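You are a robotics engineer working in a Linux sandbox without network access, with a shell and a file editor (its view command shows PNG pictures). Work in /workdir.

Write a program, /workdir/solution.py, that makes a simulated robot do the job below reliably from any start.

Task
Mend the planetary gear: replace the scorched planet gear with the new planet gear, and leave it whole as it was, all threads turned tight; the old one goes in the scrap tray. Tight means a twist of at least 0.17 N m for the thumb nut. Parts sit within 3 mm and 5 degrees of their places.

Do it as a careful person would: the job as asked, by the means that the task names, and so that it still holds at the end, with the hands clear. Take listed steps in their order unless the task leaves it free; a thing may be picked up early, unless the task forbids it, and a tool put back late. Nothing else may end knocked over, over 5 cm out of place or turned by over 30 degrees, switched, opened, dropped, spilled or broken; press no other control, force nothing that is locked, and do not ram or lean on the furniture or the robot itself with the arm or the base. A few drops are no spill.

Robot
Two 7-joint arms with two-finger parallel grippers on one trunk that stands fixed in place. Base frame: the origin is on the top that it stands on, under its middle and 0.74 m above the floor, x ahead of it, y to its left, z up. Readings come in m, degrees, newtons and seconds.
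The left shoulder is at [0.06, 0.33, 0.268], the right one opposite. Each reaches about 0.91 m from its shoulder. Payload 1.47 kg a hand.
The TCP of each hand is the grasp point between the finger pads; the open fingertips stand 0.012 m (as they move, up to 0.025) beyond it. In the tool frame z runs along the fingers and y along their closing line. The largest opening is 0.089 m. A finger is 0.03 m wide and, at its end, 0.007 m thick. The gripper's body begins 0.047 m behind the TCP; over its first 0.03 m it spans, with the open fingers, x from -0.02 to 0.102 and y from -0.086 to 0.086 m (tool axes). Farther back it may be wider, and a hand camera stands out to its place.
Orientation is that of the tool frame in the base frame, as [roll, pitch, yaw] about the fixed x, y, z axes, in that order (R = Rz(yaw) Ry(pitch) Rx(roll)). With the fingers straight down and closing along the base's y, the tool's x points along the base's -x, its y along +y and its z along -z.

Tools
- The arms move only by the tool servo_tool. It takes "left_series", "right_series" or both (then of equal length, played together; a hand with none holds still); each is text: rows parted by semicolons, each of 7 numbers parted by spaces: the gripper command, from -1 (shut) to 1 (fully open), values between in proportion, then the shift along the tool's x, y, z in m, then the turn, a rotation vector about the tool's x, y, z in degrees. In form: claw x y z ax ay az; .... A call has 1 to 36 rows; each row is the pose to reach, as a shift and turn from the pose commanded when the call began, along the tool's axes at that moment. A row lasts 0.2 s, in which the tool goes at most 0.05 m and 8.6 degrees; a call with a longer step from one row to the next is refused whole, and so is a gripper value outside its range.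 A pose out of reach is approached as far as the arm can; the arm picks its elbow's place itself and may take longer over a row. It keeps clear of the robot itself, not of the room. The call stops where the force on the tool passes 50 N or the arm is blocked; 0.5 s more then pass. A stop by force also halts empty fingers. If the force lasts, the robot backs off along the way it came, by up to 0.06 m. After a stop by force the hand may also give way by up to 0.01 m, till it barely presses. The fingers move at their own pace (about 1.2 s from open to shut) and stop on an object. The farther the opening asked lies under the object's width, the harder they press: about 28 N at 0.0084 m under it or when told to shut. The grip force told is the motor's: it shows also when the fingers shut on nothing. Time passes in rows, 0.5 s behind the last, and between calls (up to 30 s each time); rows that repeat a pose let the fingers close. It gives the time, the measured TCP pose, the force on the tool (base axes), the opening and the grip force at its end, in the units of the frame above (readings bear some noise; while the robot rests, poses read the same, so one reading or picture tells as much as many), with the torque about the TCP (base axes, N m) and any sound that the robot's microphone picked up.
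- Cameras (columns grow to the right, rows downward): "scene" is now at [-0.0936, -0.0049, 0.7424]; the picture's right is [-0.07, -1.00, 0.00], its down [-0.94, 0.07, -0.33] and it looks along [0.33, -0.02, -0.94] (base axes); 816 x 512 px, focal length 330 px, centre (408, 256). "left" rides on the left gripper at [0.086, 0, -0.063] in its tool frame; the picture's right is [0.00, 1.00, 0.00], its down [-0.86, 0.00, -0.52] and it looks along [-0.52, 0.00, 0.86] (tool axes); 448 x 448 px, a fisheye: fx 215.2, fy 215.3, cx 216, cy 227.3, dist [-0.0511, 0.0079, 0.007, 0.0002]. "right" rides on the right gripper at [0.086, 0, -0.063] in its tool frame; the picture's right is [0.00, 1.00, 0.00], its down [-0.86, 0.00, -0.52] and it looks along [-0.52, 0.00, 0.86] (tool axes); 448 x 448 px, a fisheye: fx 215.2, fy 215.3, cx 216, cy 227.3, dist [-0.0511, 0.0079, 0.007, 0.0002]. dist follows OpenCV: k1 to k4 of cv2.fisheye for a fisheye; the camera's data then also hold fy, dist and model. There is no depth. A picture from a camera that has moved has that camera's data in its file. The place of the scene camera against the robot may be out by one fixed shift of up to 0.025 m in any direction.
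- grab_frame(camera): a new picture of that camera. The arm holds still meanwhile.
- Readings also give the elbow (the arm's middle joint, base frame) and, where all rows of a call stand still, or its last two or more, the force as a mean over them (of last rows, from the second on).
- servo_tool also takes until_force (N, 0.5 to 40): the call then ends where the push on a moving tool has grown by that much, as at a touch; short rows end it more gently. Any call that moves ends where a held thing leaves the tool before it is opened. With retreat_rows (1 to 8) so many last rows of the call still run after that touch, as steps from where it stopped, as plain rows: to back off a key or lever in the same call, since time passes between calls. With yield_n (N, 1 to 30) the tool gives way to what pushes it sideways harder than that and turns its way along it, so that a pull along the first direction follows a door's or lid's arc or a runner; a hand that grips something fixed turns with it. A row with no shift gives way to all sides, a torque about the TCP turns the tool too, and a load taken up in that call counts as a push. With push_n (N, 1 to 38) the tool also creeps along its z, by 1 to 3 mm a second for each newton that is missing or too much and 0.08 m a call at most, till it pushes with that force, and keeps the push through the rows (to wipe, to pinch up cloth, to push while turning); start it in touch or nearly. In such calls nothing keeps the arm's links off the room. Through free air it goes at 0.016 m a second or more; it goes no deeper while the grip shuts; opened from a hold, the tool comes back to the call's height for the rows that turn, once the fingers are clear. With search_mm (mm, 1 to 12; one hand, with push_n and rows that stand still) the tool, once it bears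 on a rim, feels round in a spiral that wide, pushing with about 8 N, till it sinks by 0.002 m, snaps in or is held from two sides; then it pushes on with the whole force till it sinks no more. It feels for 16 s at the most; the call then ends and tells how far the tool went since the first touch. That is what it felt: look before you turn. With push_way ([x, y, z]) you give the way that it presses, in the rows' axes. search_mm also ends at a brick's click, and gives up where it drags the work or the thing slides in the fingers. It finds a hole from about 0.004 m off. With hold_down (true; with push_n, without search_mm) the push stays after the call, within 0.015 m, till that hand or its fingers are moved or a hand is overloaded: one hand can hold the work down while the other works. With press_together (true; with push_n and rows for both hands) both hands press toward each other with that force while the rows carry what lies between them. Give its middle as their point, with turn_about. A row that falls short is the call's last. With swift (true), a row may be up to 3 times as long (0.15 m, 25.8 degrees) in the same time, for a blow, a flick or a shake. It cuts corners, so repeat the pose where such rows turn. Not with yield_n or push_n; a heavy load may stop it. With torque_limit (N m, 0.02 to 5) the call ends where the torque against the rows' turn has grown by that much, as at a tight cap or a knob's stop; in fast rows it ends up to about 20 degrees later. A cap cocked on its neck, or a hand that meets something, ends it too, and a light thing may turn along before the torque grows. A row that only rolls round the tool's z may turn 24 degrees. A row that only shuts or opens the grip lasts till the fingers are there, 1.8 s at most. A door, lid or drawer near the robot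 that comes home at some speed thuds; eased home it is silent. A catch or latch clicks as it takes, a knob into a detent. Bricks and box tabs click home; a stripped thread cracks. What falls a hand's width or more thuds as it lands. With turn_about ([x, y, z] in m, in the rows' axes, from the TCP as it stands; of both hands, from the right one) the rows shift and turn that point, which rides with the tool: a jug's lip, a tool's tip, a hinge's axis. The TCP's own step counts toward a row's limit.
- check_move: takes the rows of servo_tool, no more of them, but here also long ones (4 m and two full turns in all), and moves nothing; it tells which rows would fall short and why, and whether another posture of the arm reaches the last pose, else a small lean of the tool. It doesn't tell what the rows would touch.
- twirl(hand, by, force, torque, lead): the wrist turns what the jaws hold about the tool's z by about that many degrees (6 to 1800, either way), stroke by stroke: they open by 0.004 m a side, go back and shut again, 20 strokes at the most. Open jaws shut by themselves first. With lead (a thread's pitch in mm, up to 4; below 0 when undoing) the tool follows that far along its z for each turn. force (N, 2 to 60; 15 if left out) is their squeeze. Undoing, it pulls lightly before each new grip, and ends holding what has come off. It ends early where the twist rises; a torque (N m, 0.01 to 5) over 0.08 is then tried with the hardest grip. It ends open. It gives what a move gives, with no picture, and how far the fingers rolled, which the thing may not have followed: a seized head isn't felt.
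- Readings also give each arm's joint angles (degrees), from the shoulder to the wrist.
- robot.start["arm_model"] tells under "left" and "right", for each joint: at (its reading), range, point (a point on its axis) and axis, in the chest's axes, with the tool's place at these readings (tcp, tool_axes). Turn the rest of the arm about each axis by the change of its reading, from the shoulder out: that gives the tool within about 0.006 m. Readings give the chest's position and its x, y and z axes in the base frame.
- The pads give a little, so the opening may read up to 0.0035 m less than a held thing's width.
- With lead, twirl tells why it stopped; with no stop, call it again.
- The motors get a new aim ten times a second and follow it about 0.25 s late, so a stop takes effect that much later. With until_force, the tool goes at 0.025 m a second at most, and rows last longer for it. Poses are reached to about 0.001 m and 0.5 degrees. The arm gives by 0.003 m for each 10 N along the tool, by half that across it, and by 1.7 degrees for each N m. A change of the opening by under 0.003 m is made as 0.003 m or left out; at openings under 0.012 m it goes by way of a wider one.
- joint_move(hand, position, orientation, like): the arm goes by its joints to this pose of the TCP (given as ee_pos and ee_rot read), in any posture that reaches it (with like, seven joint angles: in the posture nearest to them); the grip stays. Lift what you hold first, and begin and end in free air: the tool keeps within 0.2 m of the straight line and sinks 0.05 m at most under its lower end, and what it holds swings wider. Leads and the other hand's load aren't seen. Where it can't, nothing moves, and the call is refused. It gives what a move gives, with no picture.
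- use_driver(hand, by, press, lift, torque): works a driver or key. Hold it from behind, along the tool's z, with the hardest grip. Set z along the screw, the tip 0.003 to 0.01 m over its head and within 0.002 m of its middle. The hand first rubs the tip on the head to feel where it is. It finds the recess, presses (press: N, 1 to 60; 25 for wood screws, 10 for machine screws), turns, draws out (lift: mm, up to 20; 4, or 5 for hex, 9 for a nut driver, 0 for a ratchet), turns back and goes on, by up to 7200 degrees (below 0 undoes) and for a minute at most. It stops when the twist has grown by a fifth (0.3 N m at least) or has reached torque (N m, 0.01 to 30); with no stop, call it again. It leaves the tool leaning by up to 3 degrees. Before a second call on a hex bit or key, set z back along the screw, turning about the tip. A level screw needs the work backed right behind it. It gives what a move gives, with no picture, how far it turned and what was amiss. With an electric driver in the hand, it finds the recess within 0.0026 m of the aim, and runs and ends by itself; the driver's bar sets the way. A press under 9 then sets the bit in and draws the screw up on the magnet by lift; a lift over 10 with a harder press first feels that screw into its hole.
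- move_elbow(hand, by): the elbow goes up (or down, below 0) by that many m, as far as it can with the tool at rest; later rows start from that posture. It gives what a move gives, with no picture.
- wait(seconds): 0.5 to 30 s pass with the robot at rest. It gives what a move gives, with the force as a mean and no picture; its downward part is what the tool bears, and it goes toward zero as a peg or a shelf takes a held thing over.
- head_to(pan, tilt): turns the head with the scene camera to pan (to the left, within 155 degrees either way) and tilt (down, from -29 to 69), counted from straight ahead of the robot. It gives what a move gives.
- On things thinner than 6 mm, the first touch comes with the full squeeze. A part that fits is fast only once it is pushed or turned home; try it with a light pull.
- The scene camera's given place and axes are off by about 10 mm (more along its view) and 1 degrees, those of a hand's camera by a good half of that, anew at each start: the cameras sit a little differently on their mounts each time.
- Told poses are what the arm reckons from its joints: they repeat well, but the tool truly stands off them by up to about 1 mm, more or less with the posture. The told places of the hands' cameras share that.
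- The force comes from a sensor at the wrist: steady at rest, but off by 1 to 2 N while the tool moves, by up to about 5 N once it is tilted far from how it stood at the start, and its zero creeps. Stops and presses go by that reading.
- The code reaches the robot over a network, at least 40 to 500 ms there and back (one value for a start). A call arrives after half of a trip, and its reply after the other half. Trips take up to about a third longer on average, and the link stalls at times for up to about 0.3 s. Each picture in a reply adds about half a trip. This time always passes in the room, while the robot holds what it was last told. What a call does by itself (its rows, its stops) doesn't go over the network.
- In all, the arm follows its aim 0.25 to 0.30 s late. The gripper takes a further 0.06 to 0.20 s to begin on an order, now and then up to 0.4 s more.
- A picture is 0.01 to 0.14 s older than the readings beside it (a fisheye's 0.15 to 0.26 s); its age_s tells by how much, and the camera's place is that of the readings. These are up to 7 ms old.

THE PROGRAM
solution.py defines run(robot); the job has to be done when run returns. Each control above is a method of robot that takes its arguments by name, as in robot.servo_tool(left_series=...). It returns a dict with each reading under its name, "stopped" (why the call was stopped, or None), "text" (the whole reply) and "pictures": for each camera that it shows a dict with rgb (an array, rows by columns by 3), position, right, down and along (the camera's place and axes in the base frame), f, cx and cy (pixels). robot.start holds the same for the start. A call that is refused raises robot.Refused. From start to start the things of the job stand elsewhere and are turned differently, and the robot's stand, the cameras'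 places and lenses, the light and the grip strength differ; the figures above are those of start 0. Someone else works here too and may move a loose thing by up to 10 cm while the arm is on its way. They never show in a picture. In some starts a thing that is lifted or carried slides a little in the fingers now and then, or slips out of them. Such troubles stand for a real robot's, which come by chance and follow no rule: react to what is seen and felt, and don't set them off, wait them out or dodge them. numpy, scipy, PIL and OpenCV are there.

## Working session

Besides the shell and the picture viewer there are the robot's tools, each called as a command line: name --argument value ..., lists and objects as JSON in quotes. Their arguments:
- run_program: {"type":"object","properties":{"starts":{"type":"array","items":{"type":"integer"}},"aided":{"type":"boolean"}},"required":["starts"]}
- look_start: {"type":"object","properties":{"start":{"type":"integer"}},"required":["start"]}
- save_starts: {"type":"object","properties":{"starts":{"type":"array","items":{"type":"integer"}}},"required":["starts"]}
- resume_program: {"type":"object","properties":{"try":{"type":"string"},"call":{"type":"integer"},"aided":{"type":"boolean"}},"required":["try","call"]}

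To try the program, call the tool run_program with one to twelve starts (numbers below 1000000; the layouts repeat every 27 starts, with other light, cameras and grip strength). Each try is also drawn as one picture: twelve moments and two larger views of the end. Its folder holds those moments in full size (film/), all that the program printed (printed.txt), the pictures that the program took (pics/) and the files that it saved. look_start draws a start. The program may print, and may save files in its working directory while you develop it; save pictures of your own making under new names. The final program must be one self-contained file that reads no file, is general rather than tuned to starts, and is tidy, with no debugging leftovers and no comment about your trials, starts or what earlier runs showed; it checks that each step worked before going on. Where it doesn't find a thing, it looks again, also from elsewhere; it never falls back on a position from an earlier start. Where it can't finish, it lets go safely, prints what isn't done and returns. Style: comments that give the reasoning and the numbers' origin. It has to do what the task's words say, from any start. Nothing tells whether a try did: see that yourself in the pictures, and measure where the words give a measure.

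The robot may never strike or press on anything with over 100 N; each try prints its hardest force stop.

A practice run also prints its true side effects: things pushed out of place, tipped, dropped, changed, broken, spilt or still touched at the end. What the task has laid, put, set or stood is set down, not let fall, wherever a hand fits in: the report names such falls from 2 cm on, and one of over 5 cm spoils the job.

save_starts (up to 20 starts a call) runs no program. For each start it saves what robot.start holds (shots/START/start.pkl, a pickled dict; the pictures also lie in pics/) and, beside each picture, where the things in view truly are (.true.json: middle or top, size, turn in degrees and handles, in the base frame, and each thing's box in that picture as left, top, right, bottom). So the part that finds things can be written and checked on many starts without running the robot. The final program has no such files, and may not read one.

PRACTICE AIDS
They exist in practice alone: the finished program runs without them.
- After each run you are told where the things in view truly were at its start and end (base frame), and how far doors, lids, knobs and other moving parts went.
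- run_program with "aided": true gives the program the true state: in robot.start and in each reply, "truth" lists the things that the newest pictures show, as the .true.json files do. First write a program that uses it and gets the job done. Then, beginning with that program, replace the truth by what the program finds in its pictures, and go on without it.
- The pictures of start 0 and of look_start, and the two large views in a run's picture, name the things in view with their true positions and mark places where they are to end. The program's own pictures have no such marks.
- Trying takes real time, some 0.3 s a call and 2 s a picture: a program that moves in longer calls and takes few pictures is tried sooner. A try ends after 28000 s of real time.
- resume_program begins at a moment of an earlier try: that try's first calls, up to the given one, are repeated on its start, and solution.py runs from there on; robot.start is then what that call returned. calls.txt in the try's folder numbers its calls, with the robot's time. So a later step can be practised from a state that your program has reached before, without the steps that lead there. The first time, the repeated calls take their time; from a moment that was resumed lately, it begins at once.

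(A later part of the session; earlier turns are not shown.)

```bash
cd /workdir && ls && wc -l src/* && cat src/a_head.py && cat src/c_arm.py
```

```text
build.sh
dev
main.py
pics
runs
shots
solution.py
src
start0
tool_over.py
  114 src/a_head.py
  320 src/b_vision.py
  215 src/c_arm.py
  503 src/d_job.py
   62 src/z_dev.py
 1214 total
"""Replace the scorched planet of a planetary gear.

The hand wheel, the three thumb nuts and the carrier come off and are stood on the mat, the
scorched planet goes into the scrap tray, and the new planet and the rest go on in reverse order.
The fits leave about 0.5 mm of play while the hand camera sits up to 10 mm off its told place, so
the camera is first calibrated on the ring gear. Every loose part is looked for afresh before it
is gripped, and every fit is checked by the height at which the part comes to rest.

Lengths are in m and angles in degrees, in the base frame. The top of the bench is z = 0.
"""
import math
from dataclasses import dataclass

import cv2
import numpy as np
from scipy import ndimage
from scipy.optimize import least_squares
from scipy.spatial.transform import Rotation


@dataclass(frozen=True)
class Kind:
    """The measures of one kind of part; heights count from its foot."""
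    name: str
    colour: str     # the mask of View.masks that shows it
    height: float   # of its top face
    waist: float    # height of its widest outline
    radius: float   # of that outline
    bore: float     # radius of the hole in its top face, 0 where there is none
    width: float    # across the place where the fingers take it
    hang: float     # TCP height for the grip: the fingertips end 0.025 below, clear of what is wider
    opening: float  # of the fingers on their way down round it
    seat: float     # height of its foot in the assembled gear


WHEEL = Kind('hand wheel', 'red', 0.027, 0.022, 0.0195, 0, 0.039, 0.035, 0.055, 0.064)
NUT = Kind('thumb nut', 'dark', 0.022, 0.016, 0.0115, 0.0029, 0.0227, 0.0325, 0.032, 0.045)
CARRIER = Kind('carrier', 'grey', 0.020, 0.005, 0.055, 0.0062, 0.030, 0.033, 0.040, 0.039)
NEW = Kind('new planet', 'light', 0.024, 0.011, 0.023, 0.0069, 0.0238, 0.0422, 0.034, 0.014)
OLD = Kind('scorched planet', 'brown', 0.024, 0.011, 0.023, 0.0069, 0.0238, 0.0422, 0.034, 0.014)

# The gear has module 2.5 mm, with 18 teeth on sun and planets and so 54 on the ring.
TEETH, RING_TEETH = 18, 54
STUD_RADIUS = 0.045        # the pitch radii of sun and planet together
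RING_PITCH_RADIUS = 0.0675
RING_RADIUS = 0.0792       # the outer edge of its blue top face, as pictures show it
RING_TOP = 0.030
TOOTH_TOP = 0.012          # above a planet's foot
STUD_TOP = 0.0535
SHAFT_TOP = 0.076
LEAD = 0.001               # M6, right-handed
TRAY_HALF = np.array([0.060, 0.0475])
TRAY_RIM, TRAY_FLOOR = 0.024, 0.004

TRAVEL = 0.125             # TCP height at which the longest load clears the shaft by 7 mm
GIVE = 0.0003              # of the arm along the tool, for each newton
SHUT = 0.0
WIDE = 0.089
UP = np.array([0, 0, 1., 0, 0, 0])
TURN = np.array([0, 0, 0, 1., 0, 0])


class Trouble(Exception):
    """A step did not work out."""


class OutOfReach(Trouble):
    """The arm at work can't get there; the other one may."""


class Slipped(Trouble):
    """The part has left the fingers."""


def wrap(angle, period=360):
    return (angle + period / 2) % period - period / 2


def unit(angle):
    angle = np.radians(angle)
    return np.stack([np.cos(angle), np.sin(angle)], -1)


def azimuth(vector):
    return math.degrees(math.atan2(vector[1], vector[0]))


def turned(xy, angle):
    c, s = unit(angle)
    return xy @ np.array([[c, s], [-s, c]])


def length(vector):
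    return np.linalg.norm(vector, axis=-1)


def grid(centre, half, step):
    """The points of a square patch, as an array of rows by columns by 2."""
    ticks = np.arange(-round(half / step), round(half / step) + 1) * step
    return np.stack(np.meshgrid(centre[0] + ticks, centre[1] + ticks, indexing='ij'), -1)


def pose(xy, z, yaw, pitch=0, lean=0):
    """A tool pose. With no pitch and lean the fingers point down; yaw is the camera's side."""
    return np.array([xy[0], xy[1], z, yaw, pitch, lean], float)


FINGERS_DOWN = np.diag([1., -1, -1])


def tool_axes(at):
    return FINGERS_DOWN @ Rotation.from_euler('ZYX', at[3:] * [-1, 1, 1], degrees=True).as_matrix()


# ---------------------------------------------------------------------------------- moving

def line(start, goal, step=0.04, turn=8.0):
    """Poses from start to goal, within the servo's 0.05 m and 8.6 degrees a row."""
    way = goal - start
    count = max(1, math.ceil(length(way[:3]) / step), math.ceil(length(way[3:]) / turn))
    return [start + way * k / count for k in range(1, count + 1)]


def roll(start, by):
    """Poses of a pure roll, which may go 24 degrees a row."""
    return line(start, start + TURN * by, turn=23.9)


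class Arm:
    """One arm. Rows count from the pose last commanded, so that pose is kept in `aim`."""

    def __init__(self, robot, hand):
        self.robot, self.hand = robot, hand
        self.side = 1 if hand == 'left' else -1
        self.base = np.array([0.06, 0.33 * self.side])
        self.reply = robot.start
        self.opening = WIDE
        self.mount, self.mat, self.centre = np.zeros(6), None, None
        self.aim, self.samples = self.pose(), 1
        self.lens = (robot.start['pictures'][hand]['position'] - self.aim[:3]) @ tool_axes(self.aim)

    def read(self, name):
        return np.array(self.reply[f'{self.hand}_{name}'], float)

    def pose(self):
        place = self.read('ee_pos')
        axes = Rotation.from_euler('xyz', self.read('ee_rot'), degrees=True).as_matrix()
        yaw, pitch, lean = Rotation.from_matrix(FINGERS_DOWN @ axes).as_euler('ZYX', degrees=True) * [-1, 1, 1]
        # The wrist joint tells in which full turn the yaw lies.
        about = azimuth(place[:2] - self.base) + self.side * self.read('joint angles')[6]
        return np.array([*place, about + wrap(yaw - about), pitch, lean])

    def series(self, rows):
        axes, texts = tool_axes(self.aim), []
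        for opening, at in rows:
            turn = Rotation.from_matrix(axes.T @ tool_axes(at)).as_rotvec(degrees=True)
            numbers = (2 * opening / WIDE - 1, *((at[:3] - self.aim[:3]) @ axes), *turn)
            texts.append(' '.join(f'{n:.5f}' for n in numbers))
        return {f'{self.hand}_series': '; '.join(texts)}

    def play(self, rows, **options):
        """Run (opening, pose) rows; returns why they were stopped, if they were."""
        self.reply = self.robot.servo_tool(**self.series(rows), **options)
        self.opening, goal = rows[-1]
        stopped, at, force = self.reply['stopped'], self.pose(), self.read('ft_force')
        if 'push_n' in options:
            # A push leaves the aim below the tool by the arm's give.
            self.aim = goal + UP * (at[2] - GIVE * force[2] - goal[2])
        elif stopped and options:
            # A touch leaves the aim on the rows' line, as far along as the tool got.
            self.aim = np.where(abs(goal - self.aim) > 1e-5, at, goal)
        elif stopped or length(at[:3] - goal[:3]) > 0.005:
            self.aim, self.samples = at, 1
        else:
            self.aim = goal.copy()
            # Friction leaves each pose up to 0.6 mm off its aim, to either side, so the
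            # unloaded poses' running mean is the best guess of what the servo is aiming at.
            if length(force) < 1.5:
                self.samples = min(self.samples + 1, 8)
                self.aim += (at - goal) / self.samples
        return stopped

    def follow(self, path, opening=None):
        """Go through free air; a move may fall short without a word, so its end is checked."""
        opening = self.opening if opening is None else opening
        for first in range(0, len(path), 20):
            rows = [(opening, at) for at in path[first:first + 20]]
            stopped = self.play(rows)
            miss = self.pose() - rows[-1][1]
            if stopped and self.opening == SHUT and self.read('finger_gap') < 0.015:
                raise Slipped(stopped)
            if stopped or length(miss[:3]) > 0.005 or length(miss[3:]) > 3:
                raise Trouble(stopped or 'the arm fell short of its aim')

    def go(self, goal, step=0.04, opening=None):
        self.follow(line(self.aim, goal, step), opening)

    def rise(self, z, step=0.04):
        self.go(self.aim + UP * (z - self.aim[2]), step)

    def fingers(self, opening):
        self.play([(opening, self.aim)])
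        return float(self.read('finger_gap'))

    def touch(self, z, force, step=0.003):
        """Go straight down until the push is `force`, to z at most; returns the height reached."""
        path = line(self.aim, self.aim + UP * (z - self.aim[2]), step)
        self.play([(self.opening, at) for at in path], until_force=force)
        return self.pose()[2]

    def settle(self, goal):
        """Come down onto goal to 0.25 mm. Friction swallows small moves, but its error repeats."""
        aim = goal.copy()
        for _ in range(4):
            self.follow(line(self.aim, aim + UP * 0.008, 0.02) + line(aim + UP * 0.008, aim, 0.004) + [aim])
            miss = goal[:2] - self.pose()[:2]
            if length(miss) < 0.00025:
                break
            aim = self.aim.copy()
            aim[:2] += 0.8 * miss

    def can(self, path):
        rows = [(self.opening, at) for at in path[::-(len(path) // 36 + 1)][::-1]]
        return 'every row is in reach' in self.robot.check_move(**self.series(rows))['text']

    def route(self, goal, hub):
        """A way to goal at travel height, if need be round the robot's own body by way of hub."""
        start, end = (at + UP * max(TRAVEL - at[2], 0) for at in (self.aim, goal))
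        for via in ([], [pose(hub, TRAVEL, 0)]):
            stops = [self.aim, start, *via, end, goal]
            path = [at for a, b in zip(stops, stops[1:]) if not np.allclose(a, b) for at in line(a, b)]
            if not path or self.can(path):
                return path
        return None

    def swing(self, goal):
        """Go by the joints, high above the bench, into the plain elbow-up posture."""
        heading = azimuth(goal[:2] - self.base)
        self.reply = self.robot.joint_move(
            hand=self.hand, position=goal[:3].tolist(), orientation=[180, 0, float(wrap(goal[3]))],
            like=[-self.side * heading, -25, 0, 115, 0, 80, self.side * (goal[3] - heading)])
        self.aim, self.samples = goal.copy(), 4
        if length(self.pose()[:3] - goal[:3]) > 0.01:
            self.aim = self.pose()
            raise Trouble(f'the {self.hand} arm did not swing round')

    def lift_clear(self):
        """Joint moves may sink by 0.05 m, and the leaflet's stand is 0.265 m high."""
        if self.aim[2] < 0.35:
            self.play([(self.opening, at) for at in line(self.aim, pose(self.aim, 0.37, self.aim[3]))])

    def stand_by(self):
        """Out to the arm's own side, clear of the bench and of the scene camera's view."""
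        self.lift_clear()
        self.swing(pose(self.base + 0.58 * unit(75 * self.side), 0.38, -75 * self.side))

    def look(self):
        """A picture at rest: it is up to 0.26 s old, and the arm creeps for 0.5 s after a move."""
        self.reply = self.robot.wait(seconds=0.6)
        at, half = self.pose(), self.read('finger_gap') / 2
        picture = self.robot.grab_frame(camera=self.hand)['pictures'][self.hand]
        # The told camera place and the told tool pose disagree by 1 mm; it is the tool that is moved.
        view = View(dict(picture, position=at[:3] + tool_axes(at) @ self.lens), self.mount, self.mat)
        for side in (-1, 1):
            finger = [(x, side * y, z) for x in (-0.02, 0.02) for z, spread in ((0.027, 0.012), (-0.04, 0.05))
                      for y in (half - 0.002, half + spread)]
            view.hide(at[:3] + np.array(finger) @ tool_axes(at).T)
        view.clear[310:] = False  # rows that the gripper's knuckles and body fill
        return view


class Bench:
    """Where the mat is free, on a grid of 4 mm."""
    STEP = 0.004

    def __init__(self, centre):
        self.centre = centre
        self.xy = grid(centre, 0.48, self.STEP)
        self.free = np.zeros(self.xy.shape[:2], bool)
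        self.tray = np.zeros_like(self.free)

    def add(self, view, shift=0.0):
        """Things can hide mat from a camera but never feign it, so mat seen once is free."""
        masks = view.masks(self.xy + shift, 0)
        self.free |= ndimage.binary_opening(masks['mat'])
        self.tray |= masks['red']

    def renew(self, view, near):
        """Take over what a fresh picture shows near the hand."""
        masks = view.masks(self.xy, 0)
        fresh = masks['seen'] & (length(self.xy - near) < 0.11)
        self.free[fresh] = ~ndimage.binary_opening(~masks['mat'])[fresh]
        self.tray[fresh] = masks['red'][fresh]

    def mark(self, xy, radius, free):
        self.free[length(self.xy - xy) < radius] = free

    def room(self):
        return ndimage.distance_transform_edt(self.free) * self.STEP

    def lookup(self, values, xy):
        cells = np.round((xy - self.xy[0, 0]) / self.STEP).astype(int).clip(0, len(values) - 1)
        return values[cells[..., 0], cells[..., 1]]

    def heights(self):
        """How high things may stand. What is wide and unknown may be the leaflet's stand,
        which rises by 1.4 for each 1 of depth; loose parts are 0.027 high at most."""
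        depth = ndimage.distance_transform_edt(~self.free) * self.STEP
        height = np.where(self.free, 0, np.maximum(1.4 * depth, WHEEL.height))
        out = length(self.xy - self.centre)
        height[self.tray & ~self.free] = TRAY_RIM
        height[out < RING_RADIUS] = RING_TOP
        height[out < STUD_RADIUS + NUT.radius] = SHAFT_TOP
        return height

    def crowding(self, poses, kind):
        """For each pose, how far the open hand may reach into things, with 0.01 m to spare."""
        body = [(x, y, -0.047) for x in np.linspace(-0.03, 0.11, 8) for y in np.linspace(-0.086, 0.086, 9)]
        fingers = [(x, side * (kind.opening / 2 + out), z) for x in (-0.02, 0, 0.02) for side in (-1, 1)
                   for out, z in ((0.014, 0.025), (0.035, -0.005))]
        height, depths = self.heights(), []
        for at in poses:
            points = at[:3] + np.array(body + fingers) @ tool_axes(at).T
            there = self.lookup(height, points[:, :2])
            counts = (there > 0) & (length(points[:, :2] - at[:2]) > kind.radius + 0.012)
            depths.append(np.max((there + 0.01 - points[:, 2])[counts], initial=0))
        return np.array(depths)
```

```bash
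cd /workdir && cat src/d_job.py
```

```text
# ---------------------------------------------------------------------------------- the job

@dataclass
class Part:
    kind: Kind
    stud: float = None        # azimuth of its stud; None for the parts on the sun's shaft
    place: np.ndarray = None  # where it was last seen on the mat; None while it is in the gear
    turn: float = 0.0         # azimuth of a tooth or arm; for the wheel, its turn since it came off


@dataclass
class Hold:
    """How a part sits in the fingers."""
    part: Part
    hang: float          # its foot below the TCP
    offset: np.ndarray   # its middle from the TCP, in the axes of a tool at yaw 0
    turn: float          # its turn against the tool's yaw

    def tool_pose(self, xy, foot, yaw):
        return pose(xy - turned(self.offset, yaw), foot + self.hang, yaw)


# Tool yaws that keep the camera off the robot's mast.
YAWS = np.array([0, 22, -22, 44, -44, 66, -66, 86, -86])
# Where to try next when a part bears on a rim: rings of 0.7, 1.4 and 2.1 mm round the aim.
PROBES = [np.zeros(2)] * 2 + [0.0007 * ring * unit(60 * k / ring) for ring in (1, 2, 3) for k in range(6 * ring)]
STROKE = 143


class Job:
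    def __init__(self, robot):
        self.robot = robot
        self.arms = [Arm(robot, 'left'), Arm(robot, 'right')]
        self.arm = self.bench = self.hold = self.studs = self.tray = None
        self.parts = []

    # ------------------------------------------------------------ getting to know the bench

    def survey(self):
        for arm in self.arms:
            arm.stand_by()
        for pan, tilt in ((0, 69), (0, 50), (40, 60), (-40, 60)):
            self.robot.head_to(pan=pan, tilt=tilt)
            self.robot.wait(seconds=0.5)
            scene = View(self.robot.grab_frame(camera='scene')['pictures']['scene'])
            if ring := find_ring(scene, np.array([0.25, 0]), 0.4):
                break
        else:
            raise Trouble('the planetary gear is not to be seen')
        centre = ring[0]
        scene.learn_mat(centre)
        spares, tray = find_shapes(scene, NEW, centre, 0.45), find_tray(scene, centre, 0.45)
        # An arm can't work close to its own base, so the one across from the spare gear begins.
        far_side = spares[0] if spares else tray[0] if tray else centre
        views = self.bring_in(self.arms[int(far_side[1] > centre[1])], centre)

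        # The scene camera is out by up to 0.035 m; the ring shows by how much.
        shift = centre - self.arm.centre
        self.bench = Bench(self.arm.centre)
        self.bench.add(scene, shift)
        for view in views:
            self.bench.add(view)
        self.studs = find_studs(views, self.arm.centre)
        self.tray = tray[0] - shift if tray else self.arm.centre
        self.wheel, self.carrier = Part(WHEEL), Part(CARRIER)
        self.nuts = [Part(NUT, stud) for stud in self.studs]
        self.old = Part(OLD, self.studs[0])
        self.new = Part(NEW, self.studs[0], spares[0] - shift if spares else self.arm.centre)
        self.parts = [self.wheel, *self.nuts, self.carrier, self.old, self.new]

    def bring_in(self, arm, centre):
        """Put an arm to work. The first time, calibrate its camera and return the views taken."""
        if self.arm not in (None, arm):
            self.arm.stand_by()
        self.arm = arm
        arm.lift_clear()
        arm.swing(pose(centre + [0.05, 0], 0.36, 0))
        arm.go(pose(centre, 0.22, 0), opening=WIDE)
        if arm.centre is not None:
            return []
        views = [arm.look()]
        ring = find_ring(views[0], centre, 0.09)
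        if ring is None:
            raise Trouble('the hand camera does not see the ring gear')
        # Rolls show where the tool's axis lies, shifts give the scale and the camera's own roll.
        for shift, z, yaw in (((0, 0), 0.135, 0), ((0, -0.04), 0.135, -65), ((0.04, 0), 0.135, -65),
                              ((0, 0.04), 0.135, -65), ((0, 0.04), 0.135, 0), ((0, 0.04), 0.135, 65),
                              ((0.04, 0), 0.135, 65), ((0, -0.04), 0.135, 65), ((0, -0.04), 0.135, 0),
                              ((0, 0), 0.112, 0)):
            path = line(arm.aim, pose(ring[0] + shift, z, yaw))
            if arm.can(path):
                arm.follow(path)
                views.append(arm.look())
        arm.rise(TRAVEL)
        arm.mount, arm.centre = calibrate([view.picture for view in views], ring[0])
        for view in views:
            view.place, view.axes = view.mounted(arm.mount)
        views[0].learn_mat(arm.centre)
        arm.mat = views[0].mat
        for view in views:
            view.mat = arm.mat
        return views

    def seat(self, part):
        return self.arm.centre + (0 if part.stud is None else STUD_RADIUS * unit(part.stud))

    # ------------------------------------------------------------ getting about

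    def first_reachable(self, poses, tries=12):
        for at in poses[:tries]:
            if self.arm.route(at, self.arm.centre) is not None:
                return at
        raise OutOfReach('no way leads there')

    def ranked(self, poses, kind):
        """The roomiest poses first, and among equals those with the least yaw."""
        cost = self.bench.crowding(poses, kind) + [abs(at[3]) * 2e-5 for at in poses]
        return [poses[k] for k in np.argsort(cost, kind='stable')]

    def travel(self, goal, opening=None):
        path = self.arm.route(goal, self.arm.centre)
        if path is None:
            raise OutOfReach('no way leads there')
        self.arm.follow(path, opening)

    def above(self, at):
        self.travel(at + UP * (TRAVEL - at[2]))

    def symmetric_yaw(self, xy, z, turn, period):
        """A reachable pose at xy whose yaw is `turn` or the like of it."""
        yaws = sorted(wrap(turn + np.arange(0, 360, period)), key=abs)
        return self.first_reachable([pose(xy, z, yaw) for yaw in yaws if abs(yaw) < 90.5])

    # ------------------------------------------------------------ finding and taking

    def sight(self, view, part, within):
        """The part's middle and turn in this view; nuts known to be others are passed over."""
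        others = [p.place for p in self.parts if p is not part and p.kind is part.kind and p.place is not None]
        found = [(centre, turn) for centre, turn in find_loose(view, part.kind, part.place, within)
                 if all(length(centre - other) > 0.01 for other in others)]
        return found[0] if found else None

    def search(self, find):
        """Look all round from above until find(view) gives something."""
        centre = self.arm.centre
        for z, shift, yaw in [(z, shift, yaw) for z, shift in ((0.2, 0.05), (0.16, 0.11), (0.3, 0.05))
                              for yaw in (0, 45, 85, -45, -85)]:
            path = self.arm.route(pose(centre + shift * unit(yaw), z, yaw), centre)
            if path is not None:
                self.arm.follow(path, WIDE if self.hold is None else None)
                if found := find(self.arm.look()):
                    return found
        return None

    def stand_over(self, part):
        """Bring the open hand 0.04 m over a loose part and measure it there; returns the grip pose."""
        arm, kind, over = self.arm, part.kind, None
        for _ in range(8):
            if over is None:
                over = self.first_reachable(self.ranked([pose(part.place, kind.hang, yaw) for yaw in YAWS], kind))
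                self.travel(pose(over, TRAVEL, over[3]), WIDE)
            view = arm.look()
            self.bench.renew(view, arm.aim[:2])
            found = self.sight(view, part, 0.13)
            if found is None:
                found, over = self.search(lambda view: self.sight(view, part, 0.35)), None
                if found is None:
                    raise Trouble(f'the {kind.name} is not to be seen')
            if length(found[0] - part.place) > 0.012:
                self.bench.mark(part.place, kind.radius, True)
                over = None
            part.place = found[0]
            if kind is not WHEEL:
                part.turn = found[1]
            if over is not None:
                over = pose(part.place, kind.hang, over[3])
                if arm.aim[2] < over[2] + 0.045:
                    return over
                arm.go(over + UP * 0.04, opening=kind.opening + 0.02)
        raise Trouble(f'the {kind.name} does not stay in its place')

    def grasp(self, part, at):
        """Go down round the part from straight above, and shut the fingers."""
        arm, kind = self.arm, part.kind
        arm.go(at + UP * (arm.aim[2] - at[2]), opening=kind.opening)
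        arm.rise(min(arm.aim[2], at[2] + 0.02))
        if arm.touch(at[2], 4, 0.005) > at[2] + 0.002:
            raise Trouble(f'the fingers landed on something by the {kind.name}')
        at = arm.pose()
        if abs(arm.fingers(SHUT) - kind.width) > 0.003:
            raise Trouble(f'the fingers did not close on the {kind.name}')
        return at

    def inspect(self, part, hang):
        """The middle of the part in the hand, from the TCP; None if its top is not where it belongs."""
        view, at = self.arm.look(), self.arm.pose()
        self.view = view
        if abs(self.arm.read('finger_gap') - part.kind.width) > 0.006:
            raise Slipped(f'the {part.kind.name} has left the fingers')
        top = find_top(view, part.kind, at[:2], at[2] - hang)
        return None if top is None else turned(top - at[:2], -at[3])

    def pick_up(self, part):
        arm, kind = self.arm, part.kind
        over = self.stand_over(part)
        at = self.grasp(part, over)
        expected = turned(part.place - at[:2], -at[3])
        self.hold = Hold(part, at[2], expected * [1, 0], part.turn - at[3])
        seen = self.inspect(part, at[2])
        note('picked', kind.name, 'expected', expected, 'seen', seen)
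        self.bench.mark(part.place, kind.radius + 0.006, True)
        if seen is not None:
            self.hold.offset = seen
        arm.rise(at[2] + 0.01, 0.005)

    def take_off(self, part):
        """Lift a part out of the gear."""
        arm, kind, seat = self.arm, part.kind, self.seat(part)
        z = kind.seat + kind.hang
        if kind is NUT:
            at = pose(seat, z, -STROKE / 2)
        elif kind is OLD:
            # The fingers close along the ring, where there is room for them.
            at = self.symmetric_yaw(seat, z, part.stud, 180)
        else:
            at = self.symmetric_yaw(seat, z, self.studs[0], 120) if kind is CARRIER else pose(seat, z, 0)
        self.travel(pose(at, TRAVEL, at[3]), kind.opening)
        arm.settle(at + UP * 0.02)
        at = self.grasp(part, pose(arm.aim, z, arm.aim[3]))
        hang = at[2] - kind.seat
        seen = self.inspect(part, hang)
        note('gripped', kind.name, 'expected', turned(seat - at[:2], -at[3]), 'seen', seen, 'F', arm.read('ft_force'))
        part.turn = self.studs[0] if kind is CARRIER else 0
        self.hold = Hold(part, hang, np.zeros(2) if seen is None else seen, part.turn - at[3])
        if kind is NUT:
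            self.unscrew()
        arm.rise(arm.aim[2] + 0.02, 0.004)
        arm.rise(TRAVEL, 0.01)
        note('lifted', kind.name, self.inspect(part, hang))

    def unscrew(self):
        """Turn the nut off stroke by stroke. After each, a pull of 3 mm (9 N) tells if it is free."""
        arm = self.arm
        start, rows = arm.aim.copy(), []
        for stroke in range(24):
            begin = start + UP * LEAD * stroke * STROKE / 360
            end = begin + TURN * STROKE
            rows += [(SHUT, at) for at in [begin, *roll(begin, STROKE), end + UP * 0.003, end + UP * 0.003]]
            if stopped := arm.play(rows):
                raise Trouble(stopped)
            if arm.read('ft_force')[2] > -2.5:
                return
            end = end + UP * LEAD * STROKE / 360
            rows = [(SHUT, end)] + [(NUT.opening, at) for at in [end, *roll(end, -STROKE)]]
        raise Trouble('a thumb nut does not come off')

    # ------------------------------------------------------------ putting down

    def free_spots(self, kind):
        """Spots on the mat with room for the part and the fingers, the nearest to the gear first."""
        bench, xy = self.bench, self.bench.xy
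        spare = bench.room() - max(kind.radius, kind.opening / 2 + 0.014)
        # An upright hand needs 0.2 m from the arms' bases and 0.12 m from the mast.
        fits = (spare > 0.006) & (length(xy) > 0.12) & (xy[..., 0] > 0.05)
        for arm in self.arms:
            fits &= length(xy - arm.base) > (0.21 if arm is self.arm else 0.19)
        cost = np.where(fits, length(xy - self.arm.centre) - 3 * np.minimum(spare, 0.022), np.inf)
        while np.isfinite(cost.min()):
            spot = xy.reshape(-1, 2)[cost.argmin()]
            cost[length(xy - spot) < 0.025] = np.inf
            yield spot

    def set_down(self, at):
        """Lower the part until the bench bears it, let go and draw back."""
        arm, kind = self.arm, self.hold.part.kind
        arm.go(at + UP * 0.012, 0.02)
        arm.touch(at[2] - 0.004, 2, 0.002)
        end = arm.pose()
        note('set down', kind.name, end[2] - at[2], arm.reply['stopped'])
        arm.fingers(kind.opening + 0.006)
        self.hold = None
        arm.rise(end[2] + 0.04, 0.02)
        return end

    def park(self):
        """Stand the part in the hand on a free spot of the mat."""
        hold, arm = self.hold, self.arm
        part, kind = hold.part, hold.part.kind
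        for spot, _ in zip(self.free_spots(kind), range(25)):
            poses = self.ranked([hold.tool_pose(spot, 0, yaw) for yaw in YAWS], kind)
            poses = [at for at, depth in zip(poses, self.bench.crowding(poses, kind)) if depth < 0.008]
            try:
                at = self.first_reachable(poses, 4)
            except OutOfReach:
                continue
            self.above(at)
            view = arm.look()
            self.hide_load(view)
            self.bench.renew(view, spot)
            if self.bench.lookup(self.bench.room(), spot) > kind.radius + 0.004:
                break
        else:
            raise Trouble(f'there is no room to put the {kind.name} down')
        note('over spot', kind.name, spot, at[3], self.inspect(part, hold.hang))
        end = self.set_down(at)
        part.place, part.turn = end[:2] + turned(hold.offset, end[3]), end[3] + hold.turn
        self.bench.mark(part.place, kind.radius, False)
        note('parked', self.sight(arm.look(), part, 0.03), part.place, part.turn)

    def hide_load(self, view):
        hold, at = self.hold, self.arm.pose()
        kind, foot = hold.part.kind, at[2] - hold.hang
        rim = at[:2] + turned(hold.offset, at[3]) + (kind.radius + 0.005) * unit(np.arange(0, 360, 20))
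        view.hide(np.array([(*xy, z) for xy in rim for z in (foot, foot + kind.height)]))

    def tray_poses(self, centre, turn):
        """Ways to hold the old planet on the tray's floor, upright if that can be reached.

        Close to an arm's base the hand must lean away from it; the planet then stands on its rim.
        """
        hold, poses, costs = self.hold, [], []
        base = min((arm.base for arm in self.arms), key=lambda base: length(centre - base))
        play = TRAY_HALF - 0.003 - 0.025 - 0.008  # less the wall, the planet and a margin
        away = turned(centre - base, -turn)
        for share in (0, 1):
            spot = centre + turned(share * play * np.clip(2 * away / length(away), -1, 1), turn)
            for tilt in (0, 12, 24, 34):
                for yaw in YAWS:
                    at = pose(spot, 0, yaw, *(tilt * unit(azimuth(base - centre) - yaw)))
                    at[:3] -= tool_axes(at) @ [hold.offset[0], -hold.offset[1], hold.hang]
                    at[2] += TRAY_FLOOR + 0.025 * math.sin(math.radians(tilt))
                    poses.append(at)
                    costs.append(tilt * 3e-4 + share * 2e-3 + abs(yaw) * 2e-5)
        costs = costs + np.maximum(self.bench.crowding(poses, OLD) - 0.012, 0)
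        return [poses[k] for k in np.argsort(costs)]

    def scrap(self):
        """Lay the old planet in the tray."""
        arm = self.arm

        def sight_tray(view, within):
            self.hide_load(view)
            return find_tray(view, self.tray, within)

        tray, at = (self.tray, 0), None
        for _ in range(6):
            if at is None:
                at = self.first_reachable(self.tray_poses(*tray), 72)
                self.above(at)
            found = sight_tray(arm.look(), 0.13)
            if found is None:
                found, at = self.search(lambda view: sight_tray(view, 0.4)), None
                if found is None:
                    raise Trouble('the scrap tray is not to be seen')
            note('tray', tray, found, at)
            if at is not None and length(found[0] - tray[0]) < 0.005 and abs(wrap(found[1] - tray[1], 180)) < 9:
                break
            tray, self.tray, at = found, found[0], None
        else:
            raise Trouble('the scrap tray does not stay in its place')
        self.set_down(at)
        arm.rise(TRAVEL)
        arm.look()

    # ------------------------------------------------------------ putting together

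    def hover(self, yaw, foot):
        """Hold the part over its seat, and see how it sits in the fingers by now."""
        hold = self.hold
        self.above(hold.tool_pose(self.seat(hold.part), foot, yaw))
        seen = self.inspect(hold.part, hold.hang)
        note('hover', hold.part.kind.name, hold.offset, seen)
        if seen is not None:
            hold.offset = seen

    def probe(self, yaw, rim, inside, force):
        """Find the hole: set the part down, a little aside each time, until its foot passes below
        `inside`. It is lifted off the rim between tries, as dragging would tilt it in the fingers."""
        arm, hold = self.arm, self.hold
        for aside in PROBES:
            arm.settle(hold.tool_pose(self.seat(hold.part) + aside, rim + 0.003, yaw))
            before = arm.pose()
            foot = arm.touch(hold.hang + inside - 0.004, force, 0.002) - hold.hang
            note('probe', hold.part.kind.name, aside, 'miss', before[:2] - hold.tool_pose(self.seat(hold.part) + aside, 0, yaw)[:2],
                 'then', arm.pose()[:2] - before[:2], 'foot', foot, 'F', arm.read('ft_force'))
            if foot < inside:
                return
            arm.rise(hold.hang + rim + 0.004, 0.01)
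        raise Trouble(f'the {hold.part.kind.name} does not find its place')

    def wiggle_home(self, swings):
        """Lower the part on its pin. Where teeth or studs bear it, rock it until it drops in."""
        arm, hold = self.arm, self.hold
        seat = hold.part.kind.seat
        for swing in (0, *swings):
            if swing:
                turns = swing * np.array([1, 2, 3, 2, 1, 0, -1, -2, -3, -2, -1, 0]) / 3
                arm.play([(SHUT, arm.aim + TURN * by) for by in turns], push_n=3)
            foot = arm.touch(hold.hang + seat - 0.003, 4) - hold.hang
            note('home', hold.part.kind.name, swing, foot - seat, 'F', arm.read('ft_force'))
            if foot < seat + 0.0015:
                return
        raise Trouble(f'the {hold.part.kind.name} does not go home')

    def let_go(self):
        part = self.hold.part
        self.arm.fingers(part.kind.opening)
        self.hold, part.place = None, None
        self.arm.rise(TRAVEL, 0.02)
        top = find_top(self.arm.look(), part.kind, self.seat(part), part.kind.seat)
        note('fitted', part.kind.name, None if top is None else top - self.seat(part))

    def fit_planet(self):
        hold, stud = self.hold, self.hold.part.stud
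        yaw = self.symmetric_yaw(self.seat(hold.part), NEW.seat + hold.hang, stud, 180)[3]
        self.hover(yaw, NEW.seat)
        yaw += wrap(meshing_turn(self.view, self.arm.centre, stud) - hold.turn - yaw, 360 / TEETH)
        # The bronze bush, 0.038 high, is the tight place; the other gears' teeth come 8 mm lower.
        self.probe(yaw, 0.038, 0.033, 3)
        self.wiggle_home((5, 10, 10))
        self.let_go()

    def fit_carrier(self):
        hold = self.hold
        yaw = self.symmetric_yaw(self.arm.centre, CARRIER.seat + hold.hang, self.studs[0] - hold.turn, 120)[3]
        self.hover(yaw, CARRIER.seat)
        self.probe(yaw, SHAFT_TOP, SHAFT_TOP - 0.006, 3)
        self.arm.rise(hold.hang + STUD_TOP + 0.003, 0.005)
        self.wiggle_home((2, 4, 7))
        self.let_go()

    def fit_wheel(self):
        """The wheel snaps onto the shaft at about 18 N."""
        arm, hold = self.arm, self.hold
        yaw = float(np.clip(wrap(-hold.turn), -86, 86))
        self.hover(yaw, WHEEL.seat)
        self.probe(yaw, SHAFT_TOP, SHAFT_TOP - 0.003, 4)
        arm.touch(hold.hang + WHEEL.seat - 0.003, 4)
        for force in (25, 34):
            arm.play([(SHUT, arm.aim)] * 12, push_n=force)
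            snapped, foot = 'snap' in arm.reply['text'], arm.pose()[2] - hold.hang
            note('wheel', snapped, foot - WHEEL.seat, arm.read('ft_force'))
            arm.play([(SHUT, arm.aim + UP * GIVE * arm.read('ft_force')[2])] * 2)
            if snapped:
                break
        self.let_go()

    def fit_nut(self):
        arm, hold = self.arm, self.hold
        self.hover(STROKE / 2, NUT.seat)
        self.probe(STROKE / 2, STUD_TOP, STUD_TOP - 0.0017, 3)
        # 1 mm too deep is a push of 3 N, which makes the thread catch.
        begin = arm.aim - UP * 0.001
        lowest = NUT.seat + hold.hang
        for stroke in range(24):
            path = line(begin, begin - TURN * STROKE, turn=23.9 if stroke < 11 else 10)
            stopped = arm.play([(SHUT, at) for at in [begin, *path]], **({} if stroke < 11 else {'torque_limit': 0.16}))
            note('screw', stroke, arm.pose()[2] - hold.hang, 'F', arm.read('ft_force'), 'T', float(arm.read('torque')[2]), arm.aim[3], bool(stopped))
            if stroke == 3:
                arm.play([(SHUT, arm.aim + UP * 0.004)] * 2)
                note('pull', arm.read('ft_force'))
                arm.play([(SHUT, arm.aim - UP * 0.004)])
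            begin = pose(self.seat(hold.part), max(begin[2] - LEAD * STROKE / 360, lowest), STROKE / 2)
            back = [arm.aim, *roll(arm.aim, begin[3] - arm.aim[3]), begin]
            arm.play([(NUT.opening, at) for at in back] + [(SHUT, begin)])
            if stopped and self.tighten():
                break
        self.let_go()

    def tighten(self):
        """Turn on in steps of 4 degrees (0.04 N m each) until the twist is safely over 0.17 N m."""
        arm, twists = self.arm, []
        for _ in range(30):
            arm.play([(SHUT, arm.aim - TURN * 4)])
            twists.append(float(arm.read('torque')[2]))
            if len(twists) >= 3 and np.mean(twists[-3:]) > 0.25:
                break
        note('tighten', ' '.join('%.2f' % t for t in twists))
        return np.mean(twists[-3:]) > 0.25 or np.mean(twists[-15:]) > 0.14

    # ------------------------------------------------------------ the whole

    def work(self):
        self.survey()
        for part in (self.wheel, *self.nuts, self.carrier):
            self.take_off(part)
            self.park()
        self.take_off(self.old)
        self.scrap()
        self.pick_up(self.new)
        self.fit_planet()
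        self.pick_up(self.carrier)
        self.fit_carrier()
        for nut in self.nuts:
            self.pick_up(nut)
            self.fit_nut()
        self.pick_up(self.wheel)
        self.fit_wheel()
        self.arm.stand_by()


def run(robot):
    Job(robot).work()
```

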